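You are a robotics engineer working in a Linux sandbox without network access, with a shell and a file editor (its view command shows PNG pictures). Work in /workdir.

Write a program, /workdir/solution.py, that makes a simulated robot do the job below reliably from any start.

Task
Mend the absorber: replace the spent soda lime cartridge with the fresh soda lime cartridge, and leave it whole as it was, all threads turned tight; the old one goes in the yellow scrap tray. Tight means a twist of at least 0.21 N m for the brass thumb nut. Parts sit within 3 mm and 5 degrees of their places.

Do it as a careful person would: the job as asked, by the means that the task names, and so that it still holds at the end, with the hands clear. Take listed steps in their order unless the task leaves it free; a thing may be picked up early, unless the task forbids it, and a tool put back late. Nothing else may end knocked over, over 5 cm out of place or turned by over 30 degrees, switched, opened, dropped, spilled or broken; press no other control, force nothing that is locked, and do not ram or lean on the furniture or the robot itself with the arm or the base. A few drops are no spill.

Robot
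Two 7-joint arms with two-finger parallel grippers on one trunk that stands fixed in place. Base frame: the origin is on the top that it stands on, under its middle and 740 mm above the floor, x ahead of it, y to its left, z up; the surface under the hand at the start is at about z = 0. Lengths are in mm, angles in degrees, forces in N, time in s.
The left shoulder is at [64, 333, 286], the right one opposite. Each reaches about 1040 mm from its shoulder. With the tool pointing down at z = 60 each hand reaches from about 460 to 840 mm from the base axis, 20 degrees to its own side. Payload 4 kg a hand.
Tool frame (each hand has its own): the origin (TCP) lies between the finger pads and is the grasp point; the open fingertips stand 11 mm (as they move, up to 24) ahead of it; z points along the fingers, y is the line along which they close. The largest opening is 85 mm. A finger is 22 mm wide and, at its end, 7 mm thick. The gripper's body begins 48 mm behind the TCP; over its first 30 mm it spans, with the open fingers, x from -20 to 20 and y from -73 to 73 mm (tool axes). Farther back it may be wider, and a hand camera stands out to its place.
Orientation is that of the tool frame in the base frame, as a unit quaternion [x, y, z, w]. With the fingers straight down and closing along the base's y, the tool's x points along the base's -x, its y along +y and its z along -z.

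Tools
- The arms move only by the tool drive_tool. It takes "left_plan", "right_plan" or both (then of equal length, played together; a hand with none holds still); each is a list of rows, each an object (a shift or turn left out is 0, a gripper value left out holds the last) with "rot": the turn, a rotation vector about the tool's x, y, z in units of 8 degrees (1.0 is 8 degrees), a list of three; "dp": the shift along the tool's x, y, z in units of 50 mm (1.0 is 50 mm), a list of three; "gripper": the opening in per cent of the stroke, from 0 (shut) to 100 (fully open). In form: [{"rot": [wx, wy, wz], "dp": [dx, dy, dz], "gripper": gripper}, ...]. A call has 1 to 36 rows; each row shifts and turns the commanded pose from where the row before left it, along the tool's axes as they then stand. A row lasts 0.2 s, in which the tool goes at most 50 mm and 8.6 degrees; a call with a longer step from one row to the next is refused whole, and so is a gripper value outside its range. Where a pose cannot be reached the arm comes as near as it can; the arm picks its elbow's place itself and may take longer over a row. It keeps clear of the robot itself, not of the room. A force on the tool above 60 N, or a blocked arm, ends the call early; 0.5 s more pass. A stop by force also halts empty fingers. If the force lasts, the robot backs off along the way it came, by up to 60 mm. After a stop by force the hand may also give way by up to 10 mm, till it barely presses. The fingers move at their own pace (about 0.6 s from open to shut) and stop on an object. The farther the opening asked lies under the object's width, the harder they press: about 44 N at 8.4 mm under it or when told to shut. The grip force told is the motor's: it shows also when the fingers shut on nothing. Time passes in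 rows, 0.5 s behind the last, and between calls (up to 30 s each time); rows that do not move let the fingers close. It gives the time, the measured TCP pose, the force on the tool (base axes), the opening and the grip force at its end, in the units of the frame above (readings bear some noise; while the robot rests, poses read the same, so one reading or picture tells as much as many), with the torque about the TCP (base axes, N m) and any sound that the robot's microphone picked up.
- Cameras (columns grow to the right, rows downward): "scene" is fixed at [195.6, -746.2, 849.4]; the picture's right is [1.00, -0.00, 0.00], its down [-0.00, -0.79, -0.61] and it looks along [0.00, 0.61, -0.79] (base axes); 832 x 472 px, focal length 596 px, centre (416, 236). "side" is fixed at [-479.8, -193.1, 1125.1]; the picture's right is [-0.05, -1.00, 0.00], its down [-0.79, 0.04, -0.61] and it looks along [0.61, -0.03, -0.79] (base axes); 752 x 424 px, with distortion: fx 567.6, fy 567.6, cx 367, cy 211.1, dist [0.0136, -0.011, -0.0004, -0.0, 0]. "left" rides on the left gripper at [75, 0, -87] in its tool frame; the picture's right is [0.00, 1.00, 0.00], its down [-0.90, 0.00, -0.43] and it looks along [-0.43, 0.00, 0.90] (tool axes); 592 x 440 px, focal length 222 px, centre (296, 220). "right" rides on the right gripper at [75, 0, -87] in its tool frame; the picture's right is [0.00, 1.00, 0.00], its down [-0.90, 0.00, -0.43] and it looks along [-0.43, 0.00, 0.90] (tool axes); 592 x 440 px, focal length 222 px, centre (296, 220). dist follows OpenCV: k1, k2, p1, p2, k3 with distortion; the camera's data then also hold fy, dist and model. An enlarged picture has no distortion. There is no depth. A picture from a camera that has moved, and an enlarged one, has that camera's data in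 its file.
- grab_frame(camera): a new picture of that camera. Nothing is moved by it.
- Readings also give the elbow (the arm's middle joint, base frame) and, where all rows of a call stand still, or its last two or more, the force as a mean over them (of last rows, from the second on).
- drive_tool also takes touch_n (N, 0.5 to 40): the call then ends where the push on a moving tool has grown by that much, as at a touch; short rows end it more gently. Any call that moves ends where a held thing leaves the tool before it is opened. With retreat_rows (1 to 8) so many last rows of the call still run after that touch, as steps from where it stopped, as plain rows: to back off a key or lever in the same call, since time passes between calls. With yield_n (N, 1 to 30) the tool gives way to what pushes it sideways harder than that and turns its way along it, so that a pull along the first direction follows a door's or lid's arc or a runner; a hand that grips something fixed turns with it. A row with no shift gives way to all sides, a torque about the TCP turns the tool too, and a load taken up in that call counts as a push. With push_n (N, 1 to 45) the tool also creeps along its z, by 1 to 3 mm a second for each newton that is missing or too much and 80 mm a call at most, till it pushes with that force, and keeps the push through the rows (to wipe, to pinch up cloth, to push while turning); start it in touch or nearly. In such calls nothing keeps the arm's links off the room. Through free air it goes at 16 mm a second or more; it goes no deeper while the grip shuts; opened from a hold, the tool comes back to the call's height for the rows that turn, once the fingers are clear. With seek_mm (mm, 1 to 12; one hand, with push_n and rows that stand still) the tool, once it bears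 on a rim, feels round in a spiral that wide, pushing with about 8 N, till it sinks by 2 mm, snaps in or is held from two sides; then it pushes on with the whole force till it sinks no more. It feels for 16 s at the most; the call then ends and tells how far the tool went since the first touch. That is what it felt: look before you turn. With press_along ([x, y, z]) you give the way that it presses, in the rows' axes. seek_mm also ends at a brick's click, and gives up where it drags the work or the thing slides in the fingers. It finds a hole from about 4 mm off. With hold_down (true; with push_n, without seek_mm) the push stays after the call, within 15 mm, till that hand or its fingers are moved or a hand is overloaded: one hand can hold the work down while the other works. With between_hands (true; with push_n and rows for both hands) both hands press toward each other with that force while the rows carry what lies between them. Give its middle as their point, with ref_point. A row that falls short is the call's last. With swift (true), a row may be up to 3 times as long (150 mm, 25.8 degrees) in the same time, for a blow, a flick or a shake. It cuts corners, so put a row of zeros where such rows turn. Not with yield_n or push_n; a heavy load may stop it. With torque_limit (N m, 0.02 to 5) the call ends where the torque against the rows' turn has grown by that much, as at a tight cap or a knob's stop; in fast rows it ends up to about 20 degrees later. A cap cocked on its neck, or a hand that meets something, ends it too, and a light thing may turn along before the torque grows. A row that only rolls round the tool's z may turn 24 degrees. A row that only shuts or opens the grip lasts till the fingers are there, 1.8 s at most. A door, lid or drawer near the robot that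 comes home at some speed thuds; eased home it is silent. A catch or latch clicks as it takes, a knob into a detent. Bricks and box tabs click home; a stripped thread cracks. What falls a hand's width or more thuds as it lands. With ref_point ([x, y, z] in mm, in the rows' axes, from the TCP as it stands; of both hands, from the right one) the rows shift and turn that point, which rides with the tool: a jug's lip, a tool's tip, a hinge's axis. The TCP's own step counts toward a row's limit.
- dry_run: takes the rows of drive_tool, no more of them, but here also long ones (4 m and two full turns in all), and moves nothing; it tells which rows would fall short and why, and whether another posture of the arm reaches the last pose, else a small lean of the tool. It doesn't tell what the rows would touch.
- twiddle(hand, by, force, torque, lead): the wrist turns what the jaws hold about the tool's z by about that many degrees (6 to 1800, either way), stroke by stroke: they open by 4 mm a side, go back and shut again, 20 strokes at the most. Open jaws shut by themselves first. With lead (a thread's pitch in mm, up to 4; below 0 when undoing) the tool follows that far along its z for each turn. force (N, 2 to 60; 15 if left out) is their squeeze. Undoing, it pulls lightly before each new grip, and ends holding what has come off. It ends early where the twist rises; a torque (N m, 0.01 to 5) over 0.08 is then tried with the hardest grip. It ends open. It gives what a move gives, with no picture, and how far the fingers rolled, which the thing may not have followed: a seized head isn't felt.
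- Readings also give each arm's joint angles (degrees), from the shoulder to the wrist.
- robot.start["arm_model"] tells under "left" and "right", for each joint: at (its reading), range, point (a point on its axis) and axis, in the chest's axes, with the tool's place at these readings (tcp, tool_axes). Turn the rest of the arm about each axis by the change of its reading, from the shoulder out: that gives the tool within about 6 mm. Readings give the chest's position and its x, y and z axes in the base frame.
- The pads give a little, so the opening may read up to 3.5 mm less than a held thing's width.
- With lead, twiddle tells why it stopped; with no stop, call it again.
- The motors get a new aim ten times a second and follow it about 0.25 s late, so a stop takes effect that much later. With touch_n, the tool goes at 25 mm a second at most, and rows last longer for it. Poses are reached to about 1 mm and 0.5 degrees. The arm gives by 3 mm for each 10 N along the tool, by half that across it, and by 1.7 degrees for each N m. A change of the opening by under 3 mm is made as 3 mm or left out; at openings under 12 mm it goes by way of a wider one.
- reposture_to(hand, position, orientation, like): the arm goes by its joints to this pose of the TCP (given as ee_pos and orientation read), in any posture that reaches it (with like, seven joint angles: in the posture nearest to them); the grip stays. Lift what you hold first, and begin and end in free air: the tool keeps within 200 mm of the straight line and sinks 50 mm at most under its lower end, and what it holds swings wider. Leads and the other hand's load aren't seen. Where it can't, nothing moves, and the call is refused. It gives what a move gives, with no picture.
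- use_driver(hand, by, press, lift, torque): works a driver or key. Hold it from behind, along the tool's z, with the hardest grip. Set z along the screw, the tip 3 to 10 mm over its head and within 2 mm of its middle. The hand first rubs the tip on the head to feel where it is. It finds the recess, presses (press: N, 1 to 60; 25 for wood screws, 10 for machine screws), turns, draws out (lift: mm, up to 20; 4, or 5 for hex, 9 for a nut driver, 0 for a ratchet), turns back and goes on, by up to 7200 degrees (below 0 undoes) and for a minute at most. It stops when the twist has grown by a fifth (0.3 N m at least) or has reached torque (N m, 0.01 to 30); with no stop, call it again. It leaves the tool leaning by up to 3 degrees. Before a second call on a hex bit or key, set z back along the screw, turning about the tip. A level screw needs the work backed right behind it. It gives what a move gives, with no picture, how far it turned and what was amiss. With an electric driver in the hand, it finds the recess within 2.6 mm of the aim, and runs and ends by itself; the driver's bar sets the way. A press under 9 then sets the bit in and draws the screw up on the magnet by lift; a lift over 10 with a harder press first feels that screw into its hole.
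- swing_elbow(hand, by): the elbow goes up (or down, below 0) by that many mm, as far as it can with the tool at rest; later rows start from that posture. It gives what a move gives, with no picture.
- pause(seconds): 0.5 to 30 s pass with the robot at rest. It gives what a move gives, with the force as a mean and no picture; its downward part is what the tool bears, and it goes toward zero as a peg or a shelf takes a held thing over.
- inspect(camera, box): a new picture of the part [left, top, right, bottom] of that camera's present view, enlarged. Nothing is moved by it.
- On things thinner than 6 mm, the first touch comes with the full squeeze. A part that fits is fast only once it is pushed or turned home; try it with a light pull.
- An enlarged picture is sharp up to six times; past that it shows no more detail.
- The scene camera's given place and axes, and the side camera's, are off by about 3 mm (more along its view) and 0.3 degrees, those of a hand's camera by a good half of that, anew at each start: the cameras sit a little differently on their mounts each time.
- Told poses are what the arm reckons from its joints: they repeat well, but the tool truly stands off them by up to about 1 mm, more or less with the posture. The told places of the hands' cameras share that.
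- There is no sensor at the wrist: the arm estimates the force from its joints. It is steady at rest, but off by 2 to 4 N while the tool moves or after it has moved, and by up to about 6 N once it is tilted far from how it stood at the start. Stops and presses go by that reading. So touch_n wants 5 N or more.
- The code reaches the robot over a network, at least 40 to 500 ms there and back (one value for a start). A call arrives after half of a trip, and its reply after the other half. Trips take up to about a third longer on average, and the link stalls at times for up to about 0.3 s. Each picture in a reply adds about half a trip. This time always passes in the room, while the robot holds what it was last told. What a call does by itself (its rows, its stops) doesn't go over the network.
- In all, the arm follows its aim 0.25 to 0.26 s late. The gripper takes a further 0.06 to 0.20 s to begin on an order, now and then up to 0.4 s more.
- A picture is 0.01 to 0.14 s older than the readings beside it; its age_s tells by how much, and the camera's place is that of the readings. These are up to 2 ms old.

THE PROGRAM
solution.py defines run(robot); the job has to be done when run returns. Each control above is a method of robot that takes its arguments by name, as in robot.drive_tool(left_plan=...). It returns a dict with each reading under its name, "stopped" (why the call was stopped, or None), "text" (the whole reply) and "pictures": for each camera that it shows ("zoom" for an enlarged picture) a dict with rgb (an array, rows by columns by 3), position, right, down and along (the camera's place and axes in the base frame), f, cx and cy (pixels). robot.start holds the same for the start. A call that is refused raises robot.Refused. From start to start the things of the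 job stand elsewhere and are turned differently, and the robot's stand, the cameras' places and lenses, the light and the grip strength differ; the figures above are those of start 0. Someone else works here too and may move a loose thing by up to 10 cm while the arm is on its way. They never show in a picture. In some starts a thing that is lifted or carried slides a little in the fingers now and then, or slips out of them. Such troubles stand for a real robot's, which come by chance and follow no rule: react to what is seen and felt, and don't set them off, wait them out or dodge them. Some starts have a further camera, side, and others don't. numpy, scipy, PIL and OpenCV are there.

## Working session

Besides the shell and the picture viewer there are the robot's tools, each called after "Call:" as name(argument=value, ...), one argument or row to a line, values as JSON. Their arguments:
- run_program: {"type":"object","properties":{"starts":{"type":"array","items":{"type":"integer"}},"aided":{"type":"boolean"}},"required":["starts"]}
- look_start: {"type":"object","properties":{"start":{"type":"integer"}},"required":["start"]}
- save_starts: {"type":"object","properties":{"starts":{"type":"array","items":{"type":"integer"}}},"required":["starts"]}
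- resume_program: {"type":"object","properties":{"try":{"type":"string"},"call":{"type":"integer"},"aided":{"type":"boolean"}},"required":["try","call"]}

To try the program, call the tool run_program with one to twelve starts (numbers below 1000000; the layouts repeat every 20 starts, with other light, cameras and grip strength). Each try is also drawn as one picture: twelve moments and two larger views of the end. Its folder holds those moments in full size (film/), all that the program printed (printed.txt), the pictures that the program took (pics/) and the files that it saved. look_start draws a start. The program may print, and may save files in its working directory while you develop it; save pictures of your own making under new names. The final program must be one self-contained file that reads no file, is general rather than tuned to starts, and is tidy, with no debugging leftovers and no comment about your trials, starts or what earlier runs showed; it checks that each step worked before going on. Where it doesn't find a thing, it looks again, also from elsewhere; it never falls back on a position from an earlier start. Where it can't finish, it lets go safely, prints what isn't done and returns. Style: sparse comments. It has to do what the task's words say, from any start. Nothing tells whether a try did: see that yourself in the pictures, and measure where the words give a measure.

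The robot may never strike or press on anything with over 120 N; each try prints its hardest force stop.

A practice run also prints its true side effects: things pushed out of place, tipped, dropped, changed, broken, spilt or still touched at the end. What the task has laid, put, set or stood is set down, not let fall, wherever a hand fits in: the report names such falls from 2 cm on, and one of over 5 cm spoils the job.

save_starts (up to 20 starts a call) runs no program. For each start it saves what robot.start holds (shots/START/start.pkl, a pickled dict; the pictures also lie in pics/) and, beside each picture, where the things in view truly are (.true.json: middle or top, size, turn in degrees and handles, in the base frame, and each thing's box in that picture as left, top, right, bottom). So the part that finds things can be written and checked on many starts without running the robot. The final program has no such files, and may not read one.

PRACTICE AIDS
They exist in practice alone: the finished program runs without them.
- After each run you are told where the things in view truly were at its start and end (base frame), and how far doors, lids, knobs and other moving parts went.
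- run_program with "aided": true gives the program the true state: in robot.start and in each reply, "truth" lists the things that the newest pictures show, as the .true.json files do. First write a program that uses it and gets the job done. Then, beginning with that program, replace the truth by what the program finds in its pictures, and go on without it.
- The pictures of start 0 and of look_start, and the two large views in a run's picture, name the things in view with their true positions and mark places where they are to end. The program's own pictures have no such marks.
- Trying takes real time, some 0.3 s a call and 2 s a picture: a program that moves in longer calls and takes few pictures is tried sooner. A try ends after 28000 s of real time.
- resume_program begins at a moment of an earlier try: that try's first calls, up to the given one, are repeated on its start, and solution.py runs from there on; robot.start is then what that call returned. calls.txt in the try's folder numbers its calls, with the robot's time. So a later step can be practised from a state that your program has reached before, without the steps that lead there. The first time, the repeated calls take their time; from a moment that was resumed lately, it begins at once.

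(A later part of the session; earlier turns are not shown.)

```bash
cd /workdir && sed -n 400,780p src/e_job.py
```

```text
            options += [(worth[i], Place('table', spots[i], heading(absorber.axes @ axes[:, 0])))
                        for i in np.flatnonzero((room > 14) & (reach > LEAST_GAP))]
        chosen = []
        for _, place in sorted(options, key=lambda option: -option[0]):
            if len(chosen) < count and all(apart(place.foot, p.foot) > 40 or place.yaw != p.yaw for p in chosen):
                chosen.append(place)
        return chosen

    def place_of(self, part):
        seated = part.foot[2] > DECK_Z - 5 and apart(part.foot, self.absorber.foot) < STUD_OFFSET + 6
        return Place('seat' if seated else 'table', part.foot, part.yaw)

    def next_move(self, part, target):
        """The next (place, arm, pose to take, pose to put); by way of the table where no grip serves both ends."""
        source = self.place_of(part)
        direct = target and self.plan(part, source, target, LEAST_GAP)
        gap, move = (direct[0], (target, *direct[1:])) if direct else (LEAST_GAP - 3, None)
        for place in self.free_places(part, (part.foot + target.foot) / 2 if target else part.foot):
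            if gap >= GOOD_GAP:
                break
            there = self.plan(part, source, place, gap + 3)
            onward = there and self.plan(part, place, target or self.seat(part), gap + 3)
            if onward:
                gap, move = min(there[0], onward[0]), (place, *there[1:])
        if move is None:
            raise Trouble(f'there is no room to handle the {part.name}')
        return move

    # Handling

    def straddle(self, part, pose):
        """Lowers the open fingers round the part, looking before and after. Returns their pose."""
        arm, foot, yaw = self.arm, part.foot, part.yaw

        def followed(most):
            turned = wrap(part.yaw - yaw, part.period) if part.period else 0
            if apart(part.foot, foot) > most or abs(turned) > 10:
                raise Setback(f'the {part.name} has moved')
            return pose + np.r_[part.foot - foot, turned, 0]

        hover = part.top + 42 - pose[2]
        self.go(raised(pose, hover), part.spread)
        if not self.sight(part):
            raise Setback(f'the {part.name} is not where it was')
        pose, foot, yaw = followed(12), part.foot, part.yaw
        arm.slide(raised(pose, hover - 8))
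        if arm.slide(pose, 5, touch_n=9):
            raise Setback('the fingers met something')
        arm.settle(pose, 0.7)
        if not part.fallen and self.sight(part):
            pose = followed(5)
            arm.settle(pose, 0.7)
        return pose

    def take(self, arm, part, pose):
        self.use(arm)
        if part in self.nuts and not part.fallen and length(part.foot - self.seat(part).foot) < 10:
            self.unscrew(part)
        else:
            self.straddle(part, pose)
            arm.grip(part.squeeze)
        if not arm.holds(part):
            raise Setback(f'the fingers missed the {part.name}')
        lift = STUD_Z + 10 - part.base[2] if part.base[2] > DECK_Z - 5 else 25
        arm.take_up(part)
        stopped = arm.slide(raised(arm.pose, min(lift, 40)), 5, touch_n=35)
        if lift > 40 and not stopped:
            stopped = arm.slide(raised(arm.pose, lift - 40))
        if stopped or not arm.holds(part):
            raise Setback(f'the {part.name} did not come up')

    def aim_load(self, place):
        """Looks at how the load sits in the fingers. Returns the pose that rests it on the place."""
        arm, part = self.arm, self.arm.load
        view = arm.camera.look(part.foot + 0.6 * part.model.height * part.axes[:, 2], part.model.radius + 14)
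        hinge, (yaw, tilt), upright = arm.axes[:, 1], arm.pose[3:], part.lean < 8
        feet = np.array([part.foot + x * flat(yaw) + z * UP for x in range(-10, 11, 2) for z in range(-16, 7, 2)])
        level = [turn(by * UP) @ part.axes for by in (range(-12, 13, 3) if part.period else [0])]
        leaning = [turn(by * hinge) @ axes for by in range(-24, 25, 4) for axes in level]
        best = refine([view], part, part.foot, part.axes, 2, rise=0.2)
        if length(best[1] - part.foot) > 2 or best[0] < SEEN:
            best = search([view], part, feet, level, 2, rise=2)
        askew = search([view], part, feet, leaning, 2, rise=2, hinges=[3 * hinge])
        if not arm.holds(part):
            raise Setback(f'the {part.name} slipped out')
        part.adopt([askew if askew[0] > best[0] + 0.08 else best], GLIMPSED)
        if upright:
            tilt = np.clip(righting_tilt(arm.axes, part.axes[:, 2]), -42, 54)
        if part.period and place.kind == 'seat':
            yaw += wrap(place.yaw - part.yaw, part.period)
        return arm.load_poses(place.foot, [yaw], tilt)[0]

    def lower(self, pose, lead):
        """Lowers the load toward the pose, slowly over the last lead mm. Returns how far above it stopped."""
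        arm = self.arm
        if arm.pose[2] > pose[2] + lead + 6 and arm.slide(raised(pose, lead + 4), 5, touch_n=9):
            return arm.position[2] - pose[2]
        arm.settle(raised(pose, lead + 4), 0.4 if lead else 2)
        for _ in range(2):
            touched = arm.slide(raised(pose, -7), 1.3, tied=True, touch_n=6)
            if not touched or arm.position[2] < pose[2] + 1.5:
                break
        if not touched:
            arm.slide(arm.pose, tied=True)
        if arm.position[2] < pose[2] - 5.5:
            raise Setback('nothing bears the part')
        return arm.position[2] - pose[2]

    def put(self, place, pose):
        arm, part = self.arm, self.arm.load
        self.go(raised(pose, place.hover))
        if place.kind == 'tray':
            if not self.sight(self.tray):
                self.hunt(self.tray)
                raise Setback('the tray has moved')
            place = Place('tray', at_height(self.tray.foot, TRAY_FLOOR_Z))
        pose = self.aim_load(place)
        arm.slide(raised(pose, place.hover))
        high = self.lower(pose, place.lead)
        tolerance = 6 if place.kind != 'seat' else 4 if part in self.nuts else 2
        if place.kind == 'seat':
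            down = (-arm.axes[2]).tolist()
            if high < place.lead - 2.5 and part not in self.nuts:
                arm.play([{}] * 5, push_n=part.push, press_along=down)
            if arm.position[2] - pose[2] > tolerance:
                arm.play([{}] * 2, push_n=part.push, press_along=down, seek_mm=4)
        if arm.position[2] - pose[2] > tolerance or not arm.holds(part):
            self.blocked += [place.foot] * (place.kind == 'table')
            raise Setback(f'the {part.name} does not go down')
        arm.grip(part.spread)
        arm.load = None
        if part.lean < 35:
            part.foot, part.axes = place.foot.copy(), turn(part.yaw * UP)
        arm.slide(raised(arm.pose, part.top + 42 - arm.pose[2]), 10)
        if not self.sight(part) or (place.kind == 'seat' and length(part.foot - place.foot) > tolerance + 1):
            raise Setback(f'the {part.name} is not where it was put')

    def recover(self, part):
        """After a setback: clears the hand from the work and finds the part again."""
        arm = self.arm
        if arm.load and not arm.holds(arm.load):
            arm.load = None
        if arm.load is None:
            arm.grip(part.spread)
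        start = arm.position
        clear_z = (STUD_Z + 12 if apart(start, self.absorber.foot) < 90 else 40) + part.hold
        arm.slide(raised(arm.pose, max(clear_z - start[2], 0)), 5, touch_n=30)
        if arm.load is None and not (self.sight(part) and self.study(part)):
            self.hunt(part)

    def bring(self, part, target=None):
        """Brings the part to target(), or with none to a free place on the table, upright."""
        for count in range(12):
            try:
                goal, fallen = target() if target else None, part.fallen
                if self.arm.load:
                    place, pose = self.put_plan(goal if count % 2 else None)
                elif fallen:
                    arm, grip = self.fallen_grip(part)
                    self.take(arm, part, grip)
                    place, pose = self.put_plan(goal if goal and goal.kind == 'tray' else None)
                else:
                    part.width = part.girth
                    place, arm, grip, pose = self.next_move(part, goal)
                    self.take(arm, part, grip)
                self.put(place, pose)
                if fallen and not self.study(part):
                    raise Setback(f'the {part.name} is not where it was put')
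                if (goal is None or place is goal) and (place.kind == 'tray' or not part.fallen):
                    return
            except Setback as setback:
                print(f'{part.name}: {setback}')
                self.attempt(self.recover, part)
        raise Trouble(f'the {part.name} could not be brought to its place')

    def discard(self):
        """Puts the spent cartridge in the tray; fallen into it out of reach, it may stay there."""
        try:
            self.bring(self.spent, lambda: Place('tray', at_height(self.tray.foot, TRAY_FLOOR_Z)))
        except Trouble:
            if self.arm.load or self.tray.distance(self.spent.base + 10 * UP) > -10:
                raise
            print('The spent cartridge fell into the tray and could not be set down anew.')

    def resting_poses(self, place, tilt):
        """Poses that set the load down at the place, their gaps, and the gaps for righting it from there."""
        arm, part = self.arm, self.arm.load
        poses = arm.load_poses(place.foot, arm.pose[3] + place.yaw - part.yaw + np.arange(0, 360, part.period or 15), tilt)
        gaps, tops = self.gaps(arm, part, place.foot, poses), tool_axes(poses) @ arm.axes.T @ part.axes[:, 2]
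        if abs(tops[0, 2]) > 0.7 or gaps.max() <= LEAST_GAP:
            return poses, gaps, gaps
        leaning = [arm.poses_at(place.foot + 30 * UP, heading(tops) + 180 * (t > 0), t) for t in (-39, 51)]
        return poses, gaps, np.max([self.gaps(arm, part, place.foot, again) for again in leaning], 0)

    def put_plan(self, goal=None):
        """A place and a pose to set the load down: upright if it can be, and at the goal rather than on the table."""
        arm, part = self.arm, self.arm.load
        places, axis = self.free_places(part, arm.position, 60), arm.axes.T @ part.axes[:, 2]
        righting = np.clip(righting_tilt(arm.axes, part.axes[:, 2]), min(TILTS), max(TILTS))

        def unrest(tilt):
            lean = np.degrees(np.arccos(np.clip(tool_axes(pose_of(UP, 0, tilt))[2] @ axis, -1, 1)))
            return lean + 3 * abs(wrap(lean, 90)) + abs(tilt - arm.pose[4]) / 10

        for tilt in sorted({righting, *TILTS}, key=unrest):
            options, fits = [], goal and (goal.kind == 'tray' or unrest(tilt) < 10)
            for rank, place in enumerate(([goal] if fits else []) + places):
                poses, gaps, onward = self.resting_poses(place, tilt)
                worth = (np.minimum(gaps, GOOD_GAP) + np.clip(onward, -GOOD_GAP, GOOD_GAP) - rank / 10
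                         - np.abs(arm.roll(poses) - arm.roll(arm.pose)) / 80)
                if gaps.max() > LEAST_GAP:
                    best = np.where(gaps > LEAST_GAP, worth, -np.inf).argmax()
                    options.append((worth[best] + 50 * (place is goal), place, poses[best]))
            for _, place, pose in sorted(options, key=lambda option: -option[0])[:5]:
                if self.way(arm, raised(pose, place.hover)):
                    return place, pose
        raise Trouble(f'there is no room to set the {part.name} down')

    @staticmethod
    def attempt(step, *arguments):
        for _ in range(3):
            try:
                return step(*arguments)
            except Setback as setback:
                reason = setback
                print(reason)
        raise Trouble(reason)

    # The nuts

    def straddle_nut(self, nut):
        """Sets the fingers round a nut on its stud. Returns their pose and how far they may roll either way."""
        arm = self.arm
        yaws = arm.bearing(nut.foot) + np.arange(-150, 151, 10)
        poses, gaps = self.grips(arm, nut, nut.foot, yaws, 0)
        for half in range(int(STROKE / 20), 2, -1):
            middles = [i for i in range(half, len(yaws) - half) if gaps[i - half:i + half + 1].min() > GOOD_GAP]
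            if middles:
                pose = self.straddle(nut, poses[min(middles, key=lambda i: abs(arm.roll(poses[i])))])
                return pose, 10.0 * half
        raise Trouble('there is no room to turn a thumb nut')

    def swing_back(self, nut, pose):
        """Opens the fingers a little and rolls them to the pose."""
        arm = self.arm
        by = pose[3] - arm.pose[3]
        rows = [arm.grip_row(nut.width + 10)] + (arm.roll_rows(by) if abs(by) > 1 else [])
        if arm.play(rows + arm.rows_through(pose[None])):
            raise Setback('the fingers met something')

    def stroke(self, nut, by):
        """Grips the nut and turns it, following its thread."""
        arm = self.arm
        if arm.play([arm.grip_row(nut.squeeze)] + arm.roll_rows(by, by / 360 * PITCH), tied=True) or not arm.holds(nut):
            raise Setback('the fingers lost the nut')
        nut.foot = at_height(nut.foot, min(nut.foot[2] + by / 360 * PITCH, THREAD_Z))

    def unscrew(self, nut):
        """Turns the nut until a light pull lifts it; ends holding it."""
        arm = self.arm
        pose, half = self.straddle_nut(nut)
        pose[3] -= half
        rise, free_z = 2 * half / 360 * PITCH, THREAD_Z + nut.hold
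        for _ in range(int(14 * PITCH / rise)):
            self.swing_back(nut, pose)
            self.stroke(nut, 2 * half)
            pose[2] = min(pose[2] + rise, free_z + 0.5)
            if pose[2] > free_z + 0.3:
                if not arm.slide(raised(arm.pose, 6), 1.5, touch_n=10) and arm.holds(nut):
                    nut.foot = arm.position - nut.hold * UP
                    return
                arm.slide(pose_of(pose, arm.pose[3]), tied=True)
        raise Setback('the nut does not come off')

    def leave_nut(self, nut, z):
        """Lifts the hand off the nut and checks that it stands at about that height."""
        arm = self.arm
        arm.grip(nut.spread)
        arm.slide(raised(arm.pose, 30), 10)
        stud = self.seat(nut).foot
        feet = np.array([at_height(stud, height) for height in np.arange(NUT_Z - 3, STUD_Z + 2)])
        view = arm.camera.look(at_height(stud, z + 10), 35)
        score, nut.foot, _ = search([view], nut, feet, nut.turns(), 1, rise=1)
        if score < SEEN or abs(nut.foot[2] - z) > 2.8:
            raise Setback('the nut has not gone down its stud')

    def run_down(self, nut):
        """Starts a nut on its stud and turns it down to just above the lid."""
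        pose, half = self.straddle_nut(nut)
        pose[2:4] = THREAD_Z + nut.hold, pose[3] + half
        left = (THREAD_Z - NUT_Z - LOOSE_GAP) / PITCH * 360
        while left > 1:
            by = min(2 * half, left)
            self.swing_back(nut, pose)
            self.stroke(nut, -by)
            pose[2] -= by / 360 * PITCH
            left -= by
        self.leave_nut(nut, NUT_Z + LOOSE_GAP + 0.5)

    def start_nut(self, nut):
        for _ in range(3):
            self.bring(nut, lambda: self.seat(nut))
            try:
                return self.run_down(nut)
            except Setback as setback:
                print(f'{nut.name}: {setback}')
                self.attempt(self.recover, nut)
                self.bring(nut)
        raise Trouble('a thumb nut does not run down its stud')

    def tighten(self, nut):
        """Turns a nut, one stroke to a call, until the wrist has twice felt it tight."""
        arm = self.arm
        try:
            pose, half = self.straddle_nut(nut)
            pose[2:4] = NUT_Z + nut.hold, pose[3] + half
            felt = 0
            for torque in TIGHT_TORQUES:
                self.swing_back(nut, pose)
                reply = self.link.call('twiddle', hand=arm.side, by=min(2 * half, 160), lead=PITCH, force=20, torque=torque)
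                arm.anchor()
                felt = felt + 1 if 'rose to the torque' in reply['text'] else 0
                if felt == 2:
                    return self.leave_nut(nut, NUT_Z)
            raise Setback('the nut does not get tight')
        except Setback:
            self.recover(nut)
            raise

    def withdraw(self):
        """Sets down whatever is held and lifts the hand clear."""
        arm = self.arm
        if arm is None:
            return
        if arm.load and arm.holds(arm.load):
            self.put(*self.put_plan())
        arm.load = None
        arm.grip(max(arm.opening, 40))
        arm.slide(raised(arm.pose, 40), 5, touch_n=20)
        poses = self.open_poses(arm.position, [300, 260, 220])
        if len(poses):
            self.go(poses[np.abs(arm.roll(poses) - arm.roll(arm.pose)).argmin()])

    def steps(self):
        first, second = self.nuts

        def seat(part):
            return lambda: self.bring(part, lambda: self.seat(part))

        return [('find the absorber, the tray and the fresh cartridge', self.survey),
                ('take off the first nut', lambda: self.bring(first)),
                ('take off the second nut', lambda: self.bring(second)),
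                ('take off the lid', lambda: self.bring(self.lid)),
                ('take off the seal ring', lambda: self.bring(self.ring)),
                ('put the spent cartridge in the tray', self.discard),
                ('seat the fresh cartridge', seat(self.fresh)),
                ('put the seal ring back', seat(self.ring)),
                ('put the lid back', seat(self.lid)),
                ('run the first nut down', lambda: self.start_nut(first)),
                ('run the second nut down', lambda: self.start_nut(second)),
                ('tighten the second nut', lambda: self.attempt(self.tighten, second)),
                ('tighten the first nut', lambda: self.attempt(self.tighten, first)),
                ('check the second nut', lambda: self.attempt(self.tighten, second))]


def run(robot):
    job = Job(robot)
    steps = job.steps()
    try:
        while steps:
            steps[0][1]()
            print('done:', steps.pop(0)[0])
    except (Trouble, Setback) as trouble:
        print(f'Stopped: {trouble}. Not done:', '; '.join(name for name, _ in steps))
    try:
        job.withdraw()
    except (Trouble, Setback) as trouble:
        print(f'The hand could not be drawn well clear: {trouble}')
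```

```bash
cd /workdir && cat src/c_vision.py src/z_debug.py src/z_inject.py; cat build.sh fall.sh ed.py lg.sh lgo.sh
```

```text
# ---------------------------------------------------------------- pictures

OPPONENT = np.array([[1, 1, 1], [3, -3, 0], [1.5, 1.5, -3]], np.float32).T / 3
EDGE_GAIN = np.float32([1, 2.5, 2.5])


class View:
    """A picture and its camera. Colours are logarithms: light, red over green, yellow over blue.

    table is the table's colour; screens are spheres (x, y, z, radius) that hide what lies behind them.
    """

    def __init__(self, picture, shift=0.0, table=None, screens=np.zeros((0, 4))):
        self.eye = np.asarray(picture['position'], float) + shift
        self.axes = np.array([picture['right'], picture['down'], picture['along']], float)
        self.f, self.centre = picture['f'], np.array([picture['cx'], picture['cy']]) - 0.5
        self.colour = np.log(picture['rgb'].astype(np.float32) + 6) @ OPPONENT
        self.chroma = cv2.GaussianBlur(self.colour[..., 1:], (0, 0), 1.0)
        self.table, self.screens, self.fields = table, screens, {}

    def project(self, points):
        seen = (points - self.eye) @ self.axes.T
        depth = seen[..., 2:]
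        return np.where(depth > 20, self.centre + self.f * seen[..., :2] / np.maximum(depth, 20), -1e4)

    def normals(self, points, ways):
        return unit(self.project(points + 0.1 * ways) - self.project(points))[..., ::-1] * (1, -1)

    def on_level(self, pixel, z):
        ray = np.append((pixel - self.centre) / self.f, 1) @ self.axes
        return self.eye + ray * (z - self.eye[2]) / ray[2]

    def range(self, point):
        return max((point - self.eye) @ self.axes[2], 0.6 * length(point - self.eye))

    def inside(self, pixels):
        return ((pixels > 1) & (pixels < np.array(self.colour.shape[1::-1]) - 2)).all(-1)

    def shown(self, points):
        centres, radii = self.screens[:, :3] - self.eye, self.screens[:, 3]
        along = unit(points - self.eye) @ centres.T
        hidden = (along ** 2 > length(centres) ** 2 - radii ** 2) & (along > 0) & (along < length(points - self.eye)[:, None])
        return self.inside(self.project(points)) & ~hidden.any(1)

    @staticmethod
    def sample(image, pixels):
        maps = pixels.reshape(-1, pixels.shape[-2], 2).astype(np.float32)
        parts = [cv2.remap(image, maps[i:i + 30000], None, cv2.INTER_LINEAR) for i in range(0, len(maps), 30000)]
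        return np.concatenate(parts).reshape(pixels.shape[:-1] + image.shape[2:])

    def usual_chroma(self, points):
        """The commonest colour at the points; None if few of them are in the picture."""
        pixels = self.project(points)
        chroma = self.sample(self.chroma, pixels)[self.inside(pixels)]
        if len(chroma) < 30:
            return None
        near = length(chroma[:, None] - chroma) < 0.05
        return np.median(chroma[near[near.sum(1).argmax()]], 0)

    def tinted(self, points, tint):
        """Which points have this colour over the table's."""
        if tint is None:
            return np.ones(points.shape[:-1])
        pixels = self.project(points)
        off = length(self.sample(self.chroma, pixels) - self.table - tint)
        return (off < max(0.6 * np.hypot(*tint), 0.08)) & self.inside(pixels)

    def field(self, blur):
        """For each pixel the doubled angle of its edge as a vector, of length near 1 on a clear edge."""
        blur = round(max(blur, 1.0) * 2) / 2
        if blur not in self.fields:
            smooth = cv2.GaussianBlur(self.colour * EDGE_GAIN, (0, 0), max(blur / 2, 0.8))
            dx, dy = (cv2.Sobel(smooth, -1, *order) / 8 for order in ((1, 0), (0, 1)))
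            power = (dx * dx + dy * dy).sum(2, keepdims=True) + (0.03 / max(blur / 2, 1.2)) ** 2
            doubled = np.dstack([(dx * dx - dy * dy).sum(2), 2 * (dx * dy).sum(2)]) / power
            self.fields[blur] = cv2.GaussianBlur(doubled, (0, 0), blur / 3)
        return self.fields[blur]

    def agreement(self, points, ways, within, balanced=False):
        """How well the picture's edges run along each outline, within so many mm: 0 by chance, 1 at best.

        Balanced, its rarer directions weigh more, so that no straight edge passes for a round thing on its side.
        """
        field = self.field(within * self.f / self.range(points.reshape(-1, 3).mean(0)))
        x, y = np.moveaxis(self.normals(points, ways), -1, 0)
        weights = np.stack([x * x - y * y, 2 * x * y], -1)
        if balanced:
            mean = weights.mean(-2, keepdims=True)
            weights = (weights - 0.9 * mean) / (1 - 0.9 * (mean ** 2).sum(-1, keepdims=True))
        return (self.sample(field, self.project(points)) * weights).sum(-1).mean(-1)

    def likeness(self, thing, points, ways, patch, within):
        """The agreement of what shows of an outline, less if that is under half or the patch has another colour."""
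        shown, open_patch = self.shown(points), self.shown(patch)
        if not shown.any() or not open_patch.any():
            return 0.0
        trust = min(2 * shown.mean(), 1) * self.tinted(patch[open_patch], thing.tint).mean() ** 0.5
        return trust * self.agreement(points[shown], ways[shown], within, not thing.period)

    def nearest_edges(self, pixels, normals, reach):
        """For each pixel, how far along its normal the likeliest edge lies, and a weight."""
        offsets = np.linspace(-reach, reach, 25)
        smooth = cv2.GaussianBlur(self.colour * EDGE_GAIN, (0, 0), max(reach / 10, 0.7))
        strip = pixels[:, None] + offsets[:, None] * normals[:, None]
        half = max(reach / 12, 0.6) * normals[:, None]
        strength = length(self.sample(smooth, strip + half) - self.sample(smooth, strip - half))
        middle = strength[:, 1:-1]
        peaks = np.where((middle >= strength[:, :-2]) & (middle >= strength[:, 2:]), middle / (middle + 0.05), 0)
        peaks = peaks * np.exp(-(offsets[1:-1] / reach) ** 2)
        rows, best = np.arange(len(pixels)), peaks.argmax(1) + 1
        before, at, after = (strength[rows, best + k] for k in (-1, 0, 1))
        between = np.clip(0.5 * (after - before) / np.maximum(2 * at - before - after, 1e-6), -0.5, 0.5)
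        return offsets[best] + between * reach / 12, peaks.max(1) * self.inside(strip).all(1)

    def purple_spot(self):
        """The middle pixel and the area of the largest purple patch."""
        red, yellow = self.chroma[..., 0], self.chroma[..., 1]
        mask = (red > 0.18) & (yellow < -0.1) & (self.colour[..., 0] > 3.3)
        count, _, stats, middles = cv2.connectedComponentsWithStats(mask.astype(np.uint8))
        if count < 2:
            return None, 0
        best = 1 + stats[1:, cv2.CC_STAT_AREA].argmax()
        return middles[best], stats[best, cv2.CC_STAT_AREA]


def fit(draw, slack, reaches):
    """The parameters, from zero, that lay the drawn outlines on the pictures' edges.

    draw(parameters) lists (view, places, directions); slack is how far each parameter may well be
    off, and reaches are the mm within which edges are sought, round by round.
    """
    slack = np.array(slack, float)
    values = np.zeros(len(slack))
    for reach in reaches:
        moved = [draw((values + nudge) * slack) for nudge in 0.01 * np.eye(len(slack))]
        rates, gaps, weights = [], [], []
        for k, (view, points, ways) in enumerate(draw(values * slack)):
            pixels, normals = view.project(points), view.normals(points, ways)
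            span = max(reach * view.f / view.range(points.mean(0)), 2.5)
            gap, weight = view.nearest_edges(pixels, normals, span)
            shifts = [((view.project(other[k][1]) - pixels) * normals).sum(1) for other in moved]
            rates.append(100 * np.array(shifts).T / span)
            gaps.append(gap / span)
            weights.append(weight)
        rates, gaps, weights = np.concatenate(rates), np.concatenate(gaps), np.concatenate(weights)
        step = np.zeros(len(slack))
        for width in (0.8, 0.5, 0.3, 0.2, 0.2):
            weighted = rates.T * weights / (1 + ((gaps - rates @ step) / width) ** 2)
            step = np.linalg.solve(weighted @ rates + 0.3 * np.eye(len(step)), weighted @ gaps - 0.3 * values)
        values += step
    return values * slack


def refine(views, thing, foot, axes, step, rise=0.0, hinges=()):
    """The (score, foot, axes) fitted from a guess within step; it may also rise, and turn by about the hinges."""
    outlines = [thing.model.outline((view.eye - foot) @ axes) for view in views]
    hinges = np.array([3 * UP * bool(thing.period), *hinges])

    def placed(p):
        return foot + p[:3], turn(p[3:] @ hinges) @ axes

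    def draw(p):
        origin, turned = placed(p)
        return [(view, origin + points @ turned.T, ways @ turned.T) for view, (points, ways) in zip(views, outlines)]

    values = fit(draw, [step, step, rise] + [1] * len(hinges), step * np.array([1.5, 1, 0.7, 0.5, 0.4]))
    origin, turned = placed(values)
    patch = origin + thing.tinted_points(turned)
    scores = [view.likeness(thing, points, ways, patch, step / 2) for view, points, ways in draw(values)]
    return np.mean(sorted(scores)[-2:]), origin, turned


def search(views, thing, guesses, turns, step, pivot=0.0, **freedom):
    """The (score, foot, axes) that fits best, from guesses, step apart, of the point that is pivot above its foot."""
    scores, axis = np.zeros((len(turns), len(guesses))), np.zeros(3)
    for row, axes in zip(scores, turns):
        if length(axes[:, 2] - axis) > 0.1:
            axis = axes[:, 2]
            patches = guesses[:, None] - pivot * axis + thing.tinted_points(axes)
            shares = [view.tinted(patches, thing.tint).mean(1) for view in views]
        points, ways = thing.model.top_view(axes)
        points, ways = (points - pivot * UP) @ axes.T, ways @ axes.T
        for view, share in zip(views, shares):
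            likely = share > 0.3
            if likely.any():
                outlines = guesses[likely, None] + points
                row[likely] += share[likely] ** 0.5 * view.agreement(outlines, ways, step, not thing.period)
    found = []
    for _ in range(4):
        k, i = np.unravel_index(scores.argmax(), scores.shape)
        if found and scores[k, i] <= 0.05:
            break
        found.append(refine(views, thing, guesses[i] - pivot * turns[k][:, 2], turns[k], step, **freedom))
        scores[:, length(guesses - guesses[i]) < 2.5 * step] = 0
    return max(found, key=lambda result: result[0])


def locate_clamp(views, mounts, foot, axes):
    """The (score, foot, axes, shift) on which the views agree, with the camera shifted on its mount."""
    clamp = Thing('clamp', ABSORBER_TOP, period=360)
    apparent = [search([view], clamp, disc(foot, 24, 2), [axes], 2, rise=3)[1] - foot for view in views]
    rates = np.vstack([np.c_[np.diag([1, 1, 0]), -mount] for mount in mounts])
    guess = np.linalg.lstsq(rates, np.concatenate(apparent), rcond=None)[0]
    outlines = [clamp.model.outline((view.eye - foot) @ axes) for view in views]

    def placed(p):
        p = guess + p
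        return foot + at_height(p, 0), turn(p[2] * UP) @ axes, p[3:]

    def draw(p):
        origin, turned, shift = placed(p)
        return [(view, origin - mount @ shift + points @ turned.T, ways @ turned.T)
                for view, mount, (points, ways) in zip(views, mounts, outlines)]

    values = fit(draw, (3, 3, 2, 3, 3, 3), (3, 2, 1.5, 1, 0.7, 0.7))
    return min(view.agreement(points, ways, 1) for view, points, ways in draw(values)), *placed(values)


# ---- DEBUG
import pickle as _pk, time as _tm, traceback as _tb
np.set_printoptions(suppress=True, precision=1, linewidth=250, floatmode='fixed')
_log = open('log.txt', 'w'); _S = dict(n=0, pic=0, truth=[], job=None, k=0)
def _L(*a): print(*a, file=_log, flush=True)
_call = Link.call
def _dcall(self, name, **k):
    r = _call(self, name, **k); _S['n'] += 1
    if r.get('truth'): _S['truth'] = r['truth']
    side = 'right' if 'right_plan' in k or k.get('hand') == 'right' or k.get('camera') == 'right' else 'left'
    rows = k.get(side + '_plan'); g = [round(x['gripper'] * .85) for x in rows or [] if 'gripper' in x]
    opts = {a: (round(b, 2) if isinstance(b, float) else b) for a, b in k.items() if a not in ('left_plan', 'right_plan', 'box', 'hand')}
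    job = _S['job']
    if name == 'inspect': _L(f"#{_S['n']} inspect {k['camera']}"); return r
    arm = [a for a in job.arms if a.side == side][0]
    _L(f"#{_S['n']} t{r['t']:.0f} {name[:5]} {side[0]} n{len(rows or [])} g{g} {opts or ''} -> {arm.pose} w{arm.opening:.1f} F{arm.read('wrist_force')} Mz{arm.read('moment')[2]:.2f} q3 {arm.read('joint angles')[2]:.0f}", (r['stopped'] or '')[:70])
    if name == 'twiddle' or 'push_n' in k or 'sound' in r['text']: _L('   NOTE', ' | '.join(l[:150] for l in r['text'].split('\n') if not l.startswith(('t:', 'left_', 'right_', 'chest', 'hardest', 'stops so', 'truth'))))
    return r
Link.call = _dcall
_NAMES = {'thumb nut': 'brass thumb nut', 'clamp lid': 'clamp lid', 'seal ring': 'seal ring', 'spent cartridge': 'spent soda lime cartridge', 'fresh cartridge': 'fresh soda lime cartridge', 'scrap tray': 'scrap tray', 'leaflet': 'leaflet', 'absorber': 'clamp lid', 'clamp': 'clamp lid'}
_search = search
def search(views, thing, feet, turns, step, pivot=0.0, **f):
    t0 = _tm.process_time(); r = _search(views, thing, feet, turns, step, pivot, **f); _S['k'] += 1
    if 'hinges' in f and len(views) > 1 and turns[0][2, 2] < 0.99: return r
    ts = [t for t in _S['truth'] if t['name'] == _NAMES[thing.name] and 'centre' in t]; tr = ''
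    if ts:
        t = min(ts, key=lambda t: apart(t['centre'], r[1])); tr = f"true {t['centre'][:2]} z{t['foot_top_z'][0]} yaw{t['yaw']} tilt{t['tilt']}"
    _L(f"   S{_S['k']} {thing.name} v{len(views)} score {r[0]:.2f} {r[1]} yaw{heading(r[2][:, 0]):.1f} lean{np.degrees(np.arccos(np.clip(r[2][2, 2], -1, 1))):.1f} cpu{_tm.process_time() - t0:.1f} {tr}")
    _pk.dump(dict(pics=[v.raw for v in views] if len(views) == 1 else [v.tag for v in views], shifts=[v.shift for v in views], table=views[0].table, screens=[v.screens for v in views], name=thing.name, feet=np.float32(feet) if len(feet) < 3000 else None,
                  turns=turns, step=step, f=f, r=r, truth=_S['truth']), open(f"s{_S['k']:03d}.pkl", 'wb'))
    return r
_refine = refine
def refine(views, thing, foot, axes, step, *a, **f):
    r = _refine(views, thing, foot, axes, step, *a, **f)
    if f.get('rise') == 0.2: _L(f'   H0 {r[0]:.2f} off', (r[1] - foot) @ _S['job'].arm.axes)
    return r
_vinit = View.__init__
def _dv(self, picture, shift=0.0, *a):
    _vinit(self, picture, shift, *a); self.shift = shift; self.tag = _S['n']
    self.raw = dict(picture); self.raw['rgb'] = cv2.imencode('.png', picture['rgb'])[1]
View.__init__ = _dv
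def _wrap(name):
    f = getattr(Job, name)
    def g(self, *a, **k):
        _S['job'] = self
        _L(f'> {name}', *[x.name if isinstance(x, Thing) else f'{x.kind}{x.foot}' if isinstance(x, Place) else x for x in a if not callable(x) and not isinstance(x, (Arm, list))]) if name != 'rested' else 0
        try: r = f(self, *a, **k)
        except Setback as e: _L(f'! {name}: {e}'); raise
        if name == 'calibrate': _L('  cal', self.absorber.foot, self.absorber.yaw, self.main.camera.shift, self.main.camera.table * 100)
        if name in ('aim_load', 'lower'): _L('  =', r)
        if name == 'rested': _L(f'   R {r[0]:.2f} {r[1] + a[1].model.height / 2 * r[2][:, 2]} lean{np.degrees(np.arccos(np.clip(r[2][2, 2], -1, 1))):.0f}@{heading(r[2][:, 2]):.0f}')
        if name == 'study':
            ts = [t for t in _S['truth'] if t['name'] == _NAMES[a[0].name] and 'centre' in t]; t = min(ts, key=lambda t: apart(t['centre'], a[0].middle)) if ts else None
            _L('  STUDY', a[0].name, r, a[0].middle, f'lean{a[0].lean:.0f}', 'true', t and (t['centre'], t['tilt']))
        return r
    setattr(Job, name, g)
for _n in 'find_absorber calibrate find_leaflet hunt take put aim_load lower recover run_down tighten unscrew withdraw study rested'.split(): _wrap(_n)
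_run = run
def run(robot):
    try: _run(robot)
    except Exception as e: _L(_tb.format_exc()); print('CRASH', repr(e))
    finally: _L('END'); print('cpu', round(_tm.process_time()))
_print = print
def print(*a, **k):
    if 'file' in k: return _print(*a, **k)
    _print('PRINT', *a, file=_log, flush=True)
    if a and a[0] != 'done:': _print(*a)

# ---- TEST: lets some parts go once on their way
_put0 = Job.put; _let = set(); CLEARLY_SEEN = 0.7
def _put(self, place, pose):
    arm, part = self.arm, self.arm.load
    seed = int(abs(self.absorber.foot[0]) * 1000)
    chosen = [[self.fresh, self.ring], [self.spent, self.lid], [self.ring, self.nuts[0]], [self.lid, self.nuts[1]]][seed % 4]
    if place.kind != 'table' and part not in _let and part in chosen:
        _let.add(part)
        rng = np.random.default_rng(seed + len(_let))
        for _ in range(60):
            u = rng.uniform(0.0, 0.8); point = arm.position * (1 - u) + pose[:3] * u
            tilt = rng.choice([46, 46, 40, -34, 0]) if part.most_lean > 90 else arm.pose[4] + rng.uniform(-15, 15)
            z = rng.uniform(15, 45) + part.hold + 30 * (self.absorber.distance(at_height(point, 20)) < 20)
            poses = arm.poses_at(at_height(point, z), arm.pose[3] + rng.uniform(-90, 90, 8), tilt)
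            poses = poses[arm.clearance(poses, self.spheres(arm, arm.opening), self.shapes(arm, [part])) > 8]
            if len(poses) and apart(point, arm.shoulder) > 330 and self.way(arm, poses[0]):
                self.go(poses[0]); arm.grip(part.spread); self.link.call('pause', seconds=1)
                raise Setback('LET GO')
    return _put0(self, place, pose)
Job.put = _put
#!/bin/bash
cd /workdir
cat src/a_head.py src/b_model.py src/c_vision.py src/d_arm.py src/e_job.py > solution.py
[ "$1" = debug ] && cat src/z_debug.py >> solution.py
python3 -c "import ast;ast.parse(open('solution.py').read())" && wc -l solution.py
#!/bin/bash
cd /workdir
(timeout 560 python3 fake.py 0 1 2 3 4 5 6 7 8 9 > v/f1.txt 2>&1 &) ; sleep 2; timeout 560 python3 fake.py 10 11 12 13 14 15 16 17 18 19 > v/f2.txt 2>&1; while pgrep -f fake.py >/dev/null; do sleep 1; done; cat v/f1.txt v/f2.txt | uniq -c | sed 's/^ *1 //; s/thumL>se h100 thumL>se h100//; s/h100 //g; s/seal.>se clam.>se//'
def sub(path, pairs):
    s = open(path).read()
    for a, b in pairs:
        assert s.count(a) == 1, (path, s.count(a), a)
        s = s.replace(a, b)
    open(path, 'w').write(s)
def method(path, name, new):
    """Replaces a method of a class (up to the next method or section comment)."""
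    import re
    s = open(path).read()
    a = s.index(f'    def {name}(')
    m = re.compile(r'\n\n(    def |    @|    # [A-Z]|\ndef |\nclass )').search(s, a)
    open(path, 'w').write(s[:a] + new.strip('\n') + s[m.start():])
#!/bin/bash
# lg.sh RUN FROM TO : log lines between calls
awk -v a=$2 -v b=$3 '/^#/{n=substr($1,2)+0} n>=a && n<=b' runs/$1/log.txt | grep -v "inspect\|TEXT t:" | sed 's/  */ /g; s/ cpu[0-9.]*//; s/\[ /[/g; s/ drive//; s/ g\[\]//; s/stopped in row \([0-9]*\) (.* hand): /R\1 /; s/the force on the tool changed.*/touch/; s/ q3 -\?[0-9]*//; s/ lean0.0//; s/ yaw0.0//; '"s/'//g" | cut -c1-${4:-150}
#!/bin/bash
# lgo.sh RUN NTH LINES : log after the nth LET GO
awk -v k=$2 '/PRINT.*LET GO/{c++} c>=k' runs/$1/log.txt | grep -v "inspect\|TEXT t:\|^   R \|swing" | sed 's/  */ /g; s/ cpu[0-9.]*//; s/\[ /[/g; s/ drive//; s/ g\[\]//; s/stopped in row \([0-9]*\) (.* hand): /R\1 /; s/the force on the tool changed.*/touch/; s/ q3 -\?[0-9]*//; s/ lean0.0//; s/ yaw0.0//; s/ F\[[^]]*\] Mz[-0-9.]*//; s/ cartridge//g; '"s/'//g" | head -${3:-40} | cut -c1-${4:-140}
```

```bash
cd /workdir && ./lg.sh 016_start10 125 150 200 | head -70; ls runs | tail -30; cat runs/016_start10/printed.txt | head -30
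```

```text
#125 t363 l n13 g[72] -> [242.8 -223.7 143.9 -59.8 0.0] w71.9 F[0.3 1.4 0.7] Mz0.05 
 S22 seal ring v1 score 0.91 [241.8 -223.1 90.1] true [242.0, -224.0] z90.0 yaw-45.0 tilt0
#127 t365 l n1 -> [241.5 -223.6 135.8 -59.9 0.1] w71.9 F[0.3 0.2 1.4] Mz0.04 
#128 t367 l n5 {touch_n: 9} -> [241.8 -223.0 112.2 -59.8 0.1] w71.9 F[0.6 1.2 -0.2] Mz0.06 
 S23 seal ring v1 score 0.84 [241.9 -223.1 90.0] true [242.0, -224.0] z90.0 yaw-45.0 tilt0
#130 t368 l n1 g[52] -> [241.8 -223.1 112.8 -59.8 0.1] w55.4 F[0.6 1.1 0.1] Mz0.06 
#131 t371 l n9 {touch_n: 35} -> [241.7 -223.0 153.4 -59.8 0.2] w55.4 F[0.0 0.2 2.0] Mz0.07 
#132 t372 l n1 -> [241.7 -222.5 166.8 -59.8 0.3] w55.4 F[1.0 1.4 0.0] Mz-0.03 
> put table[170.3 -295.7 0.0] [170.3 -295.7 22.5 0.1 0.0]
#133 t375 l n10 -> [169.9 -295.6 48.3 -0.1 -0.1] w55.4 F[1.3 0.7 1.2] Mz-0.02 
> aim_load table[170.3 -295.7 0.0]
 H0 0.89 off [0.6 -0.5 0.1]
 S24 seal ring v1 score 0.90 [169.9 -295.0 24.7] yaw59.7 lean0.8 true [171.0, -295.0] z25.0 yaw15.0 tilt0
 = [169.7 -296.3 22.9 -0.1 0.1]
#135 t377 l n1 -> [169.3 -296.2 47.9 -0.2 -0.1] w55.4 F[1.4 1.0 -0.1] Mz-0.03 
> lower [169.7 -296.3 22.9 -0.1 0.1] 0.0
#136 t378 l n5 {touch_n: 9} -> [169.4 -296.1 26.6 -0.2 -0.2] w55.4 F[-0.3 0.9 0.6] Mz0.06 
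#137 t381 l n9 {touch_n: 6} -> [169.6 -297.0 22.8 -0.2 -0.1] w55.4 F[0.3 1.8 1.1] Mz0.00 R8 touch
 = -0.0885774453679069
#138 t382 l n1 g[72] -> [169.4 -296.6 22.7 -0.2 -0.1] w72.9 F[1.0 1.7 0.5] Mz-0.07 
#139 t384 l n4 -> [169.0 -296.9 54.3 -0.2 -0.1] w72.9 F[1.3 0.2 -0.6] Mz-0.07 
 S25 seal ring v1 score 0.96 [169.7 -295.9 0.0] true [170.0, -296.0] z0.0 yaw15.0 tilt0
PRINT done: take off the seal ring
> take spent cartridge [242.3 -223.7 82.0 -14.9 -12.0]
#141 t388 l n31 -> [168.2 -297.1 102.8 -0.2 -0.1] w72.9 F[0.0 0.0 -0.2] Mz0.00 
! take: the arm fell short
PRINT spent cartridge: the arm fell short
> recover spent cartridge
#142 t389 l n1 g[76] -> [168.3 -296.7 103.3 -0.2 -0.1] w76.9 F[-0.6 1.2 -0.4] Mz-0.02 
#143 t390 l n1 {touch_n: 30} -> [168.3 -296.8 103.3 -0.2 -0.1] w76.9 F[-0.5 1.2 -0.3] Mz-0.02 
 S26 spent cartridge v1 score 0.93 [242.3 -223.6 30.6] true [242.0, -224.0] z30.0 yaw-45.0 tilt0
> study spent cartridge
#145 t393 l n8 g[85] -> [168.4 -296.6 104.6 -0.2 -0.1] w85.1 F[0.0 2.0 0.1] Mz-0.02 
! study: the arm fell short
! recover: the arm fell short
PRINT the arm fell short
> recover spent cartridge
#146 t394 l n1 g[76] -> [168.3 -296.6 104.5 -0.2 -0.1] w76.6 F[0.2 2.0 -0.1] Mz-0.03 
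#147 t396 l n1 {touch_n: 30} -> [167.9 -296.4 104.1 -0.2 -0.1] w76.6 F[0.1 0.9 0.7] Mz-0.12 
 S27 spent cartridge v1 score 0.93 [242.1 -223.5 30.9] true [242.0, -224.0] z30.0 yaw-45.0 tilt0
> study spent cartridge
#149 t398 swing l n0 {by: 66.03} -> [168.2 -296.6 104.6 -0.2 -0.1] w76.6 F[0.2 0.8 0.8] Mz-0.14 
#150 t400 l n8 g[85] -> [168.2 -296.6 104.5 -0.2 -0.1] w85.1 F[0.2 0.7 0.7] Mz-0.14 
! study: the arm fell short
! recover: the arm fell short
PRINT the arm fell short
> recover spent cartridge
014_start20
014_start27
014_start33
014_start5
014_start9
015_start100
015_start102
015_start103
015_start104
015_start106
015_start107
015_start108
015_start112
015_start113
015_start115
015_start117
015_start119
016_start1
016_start10
016_start102
016_start106
016_start11
016_start14
016_start16
016_start18
016_start33
016_start5
016_start77
016_start9
017_start10
spent cartridge: the arm fell short
the arm fell short
the arm fell short
the arm fell short
Stopped: the arm fell short. Not done: put the spent cartridge in the tray; seat the fresh cartridge; put the seal ring back; put the lid back; run the first nut down; run the second nut down; tighten the second nut; tighten the first nut; check the second nut
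The hand could not be drawn well clear: the arm fell short
cpu 21
```

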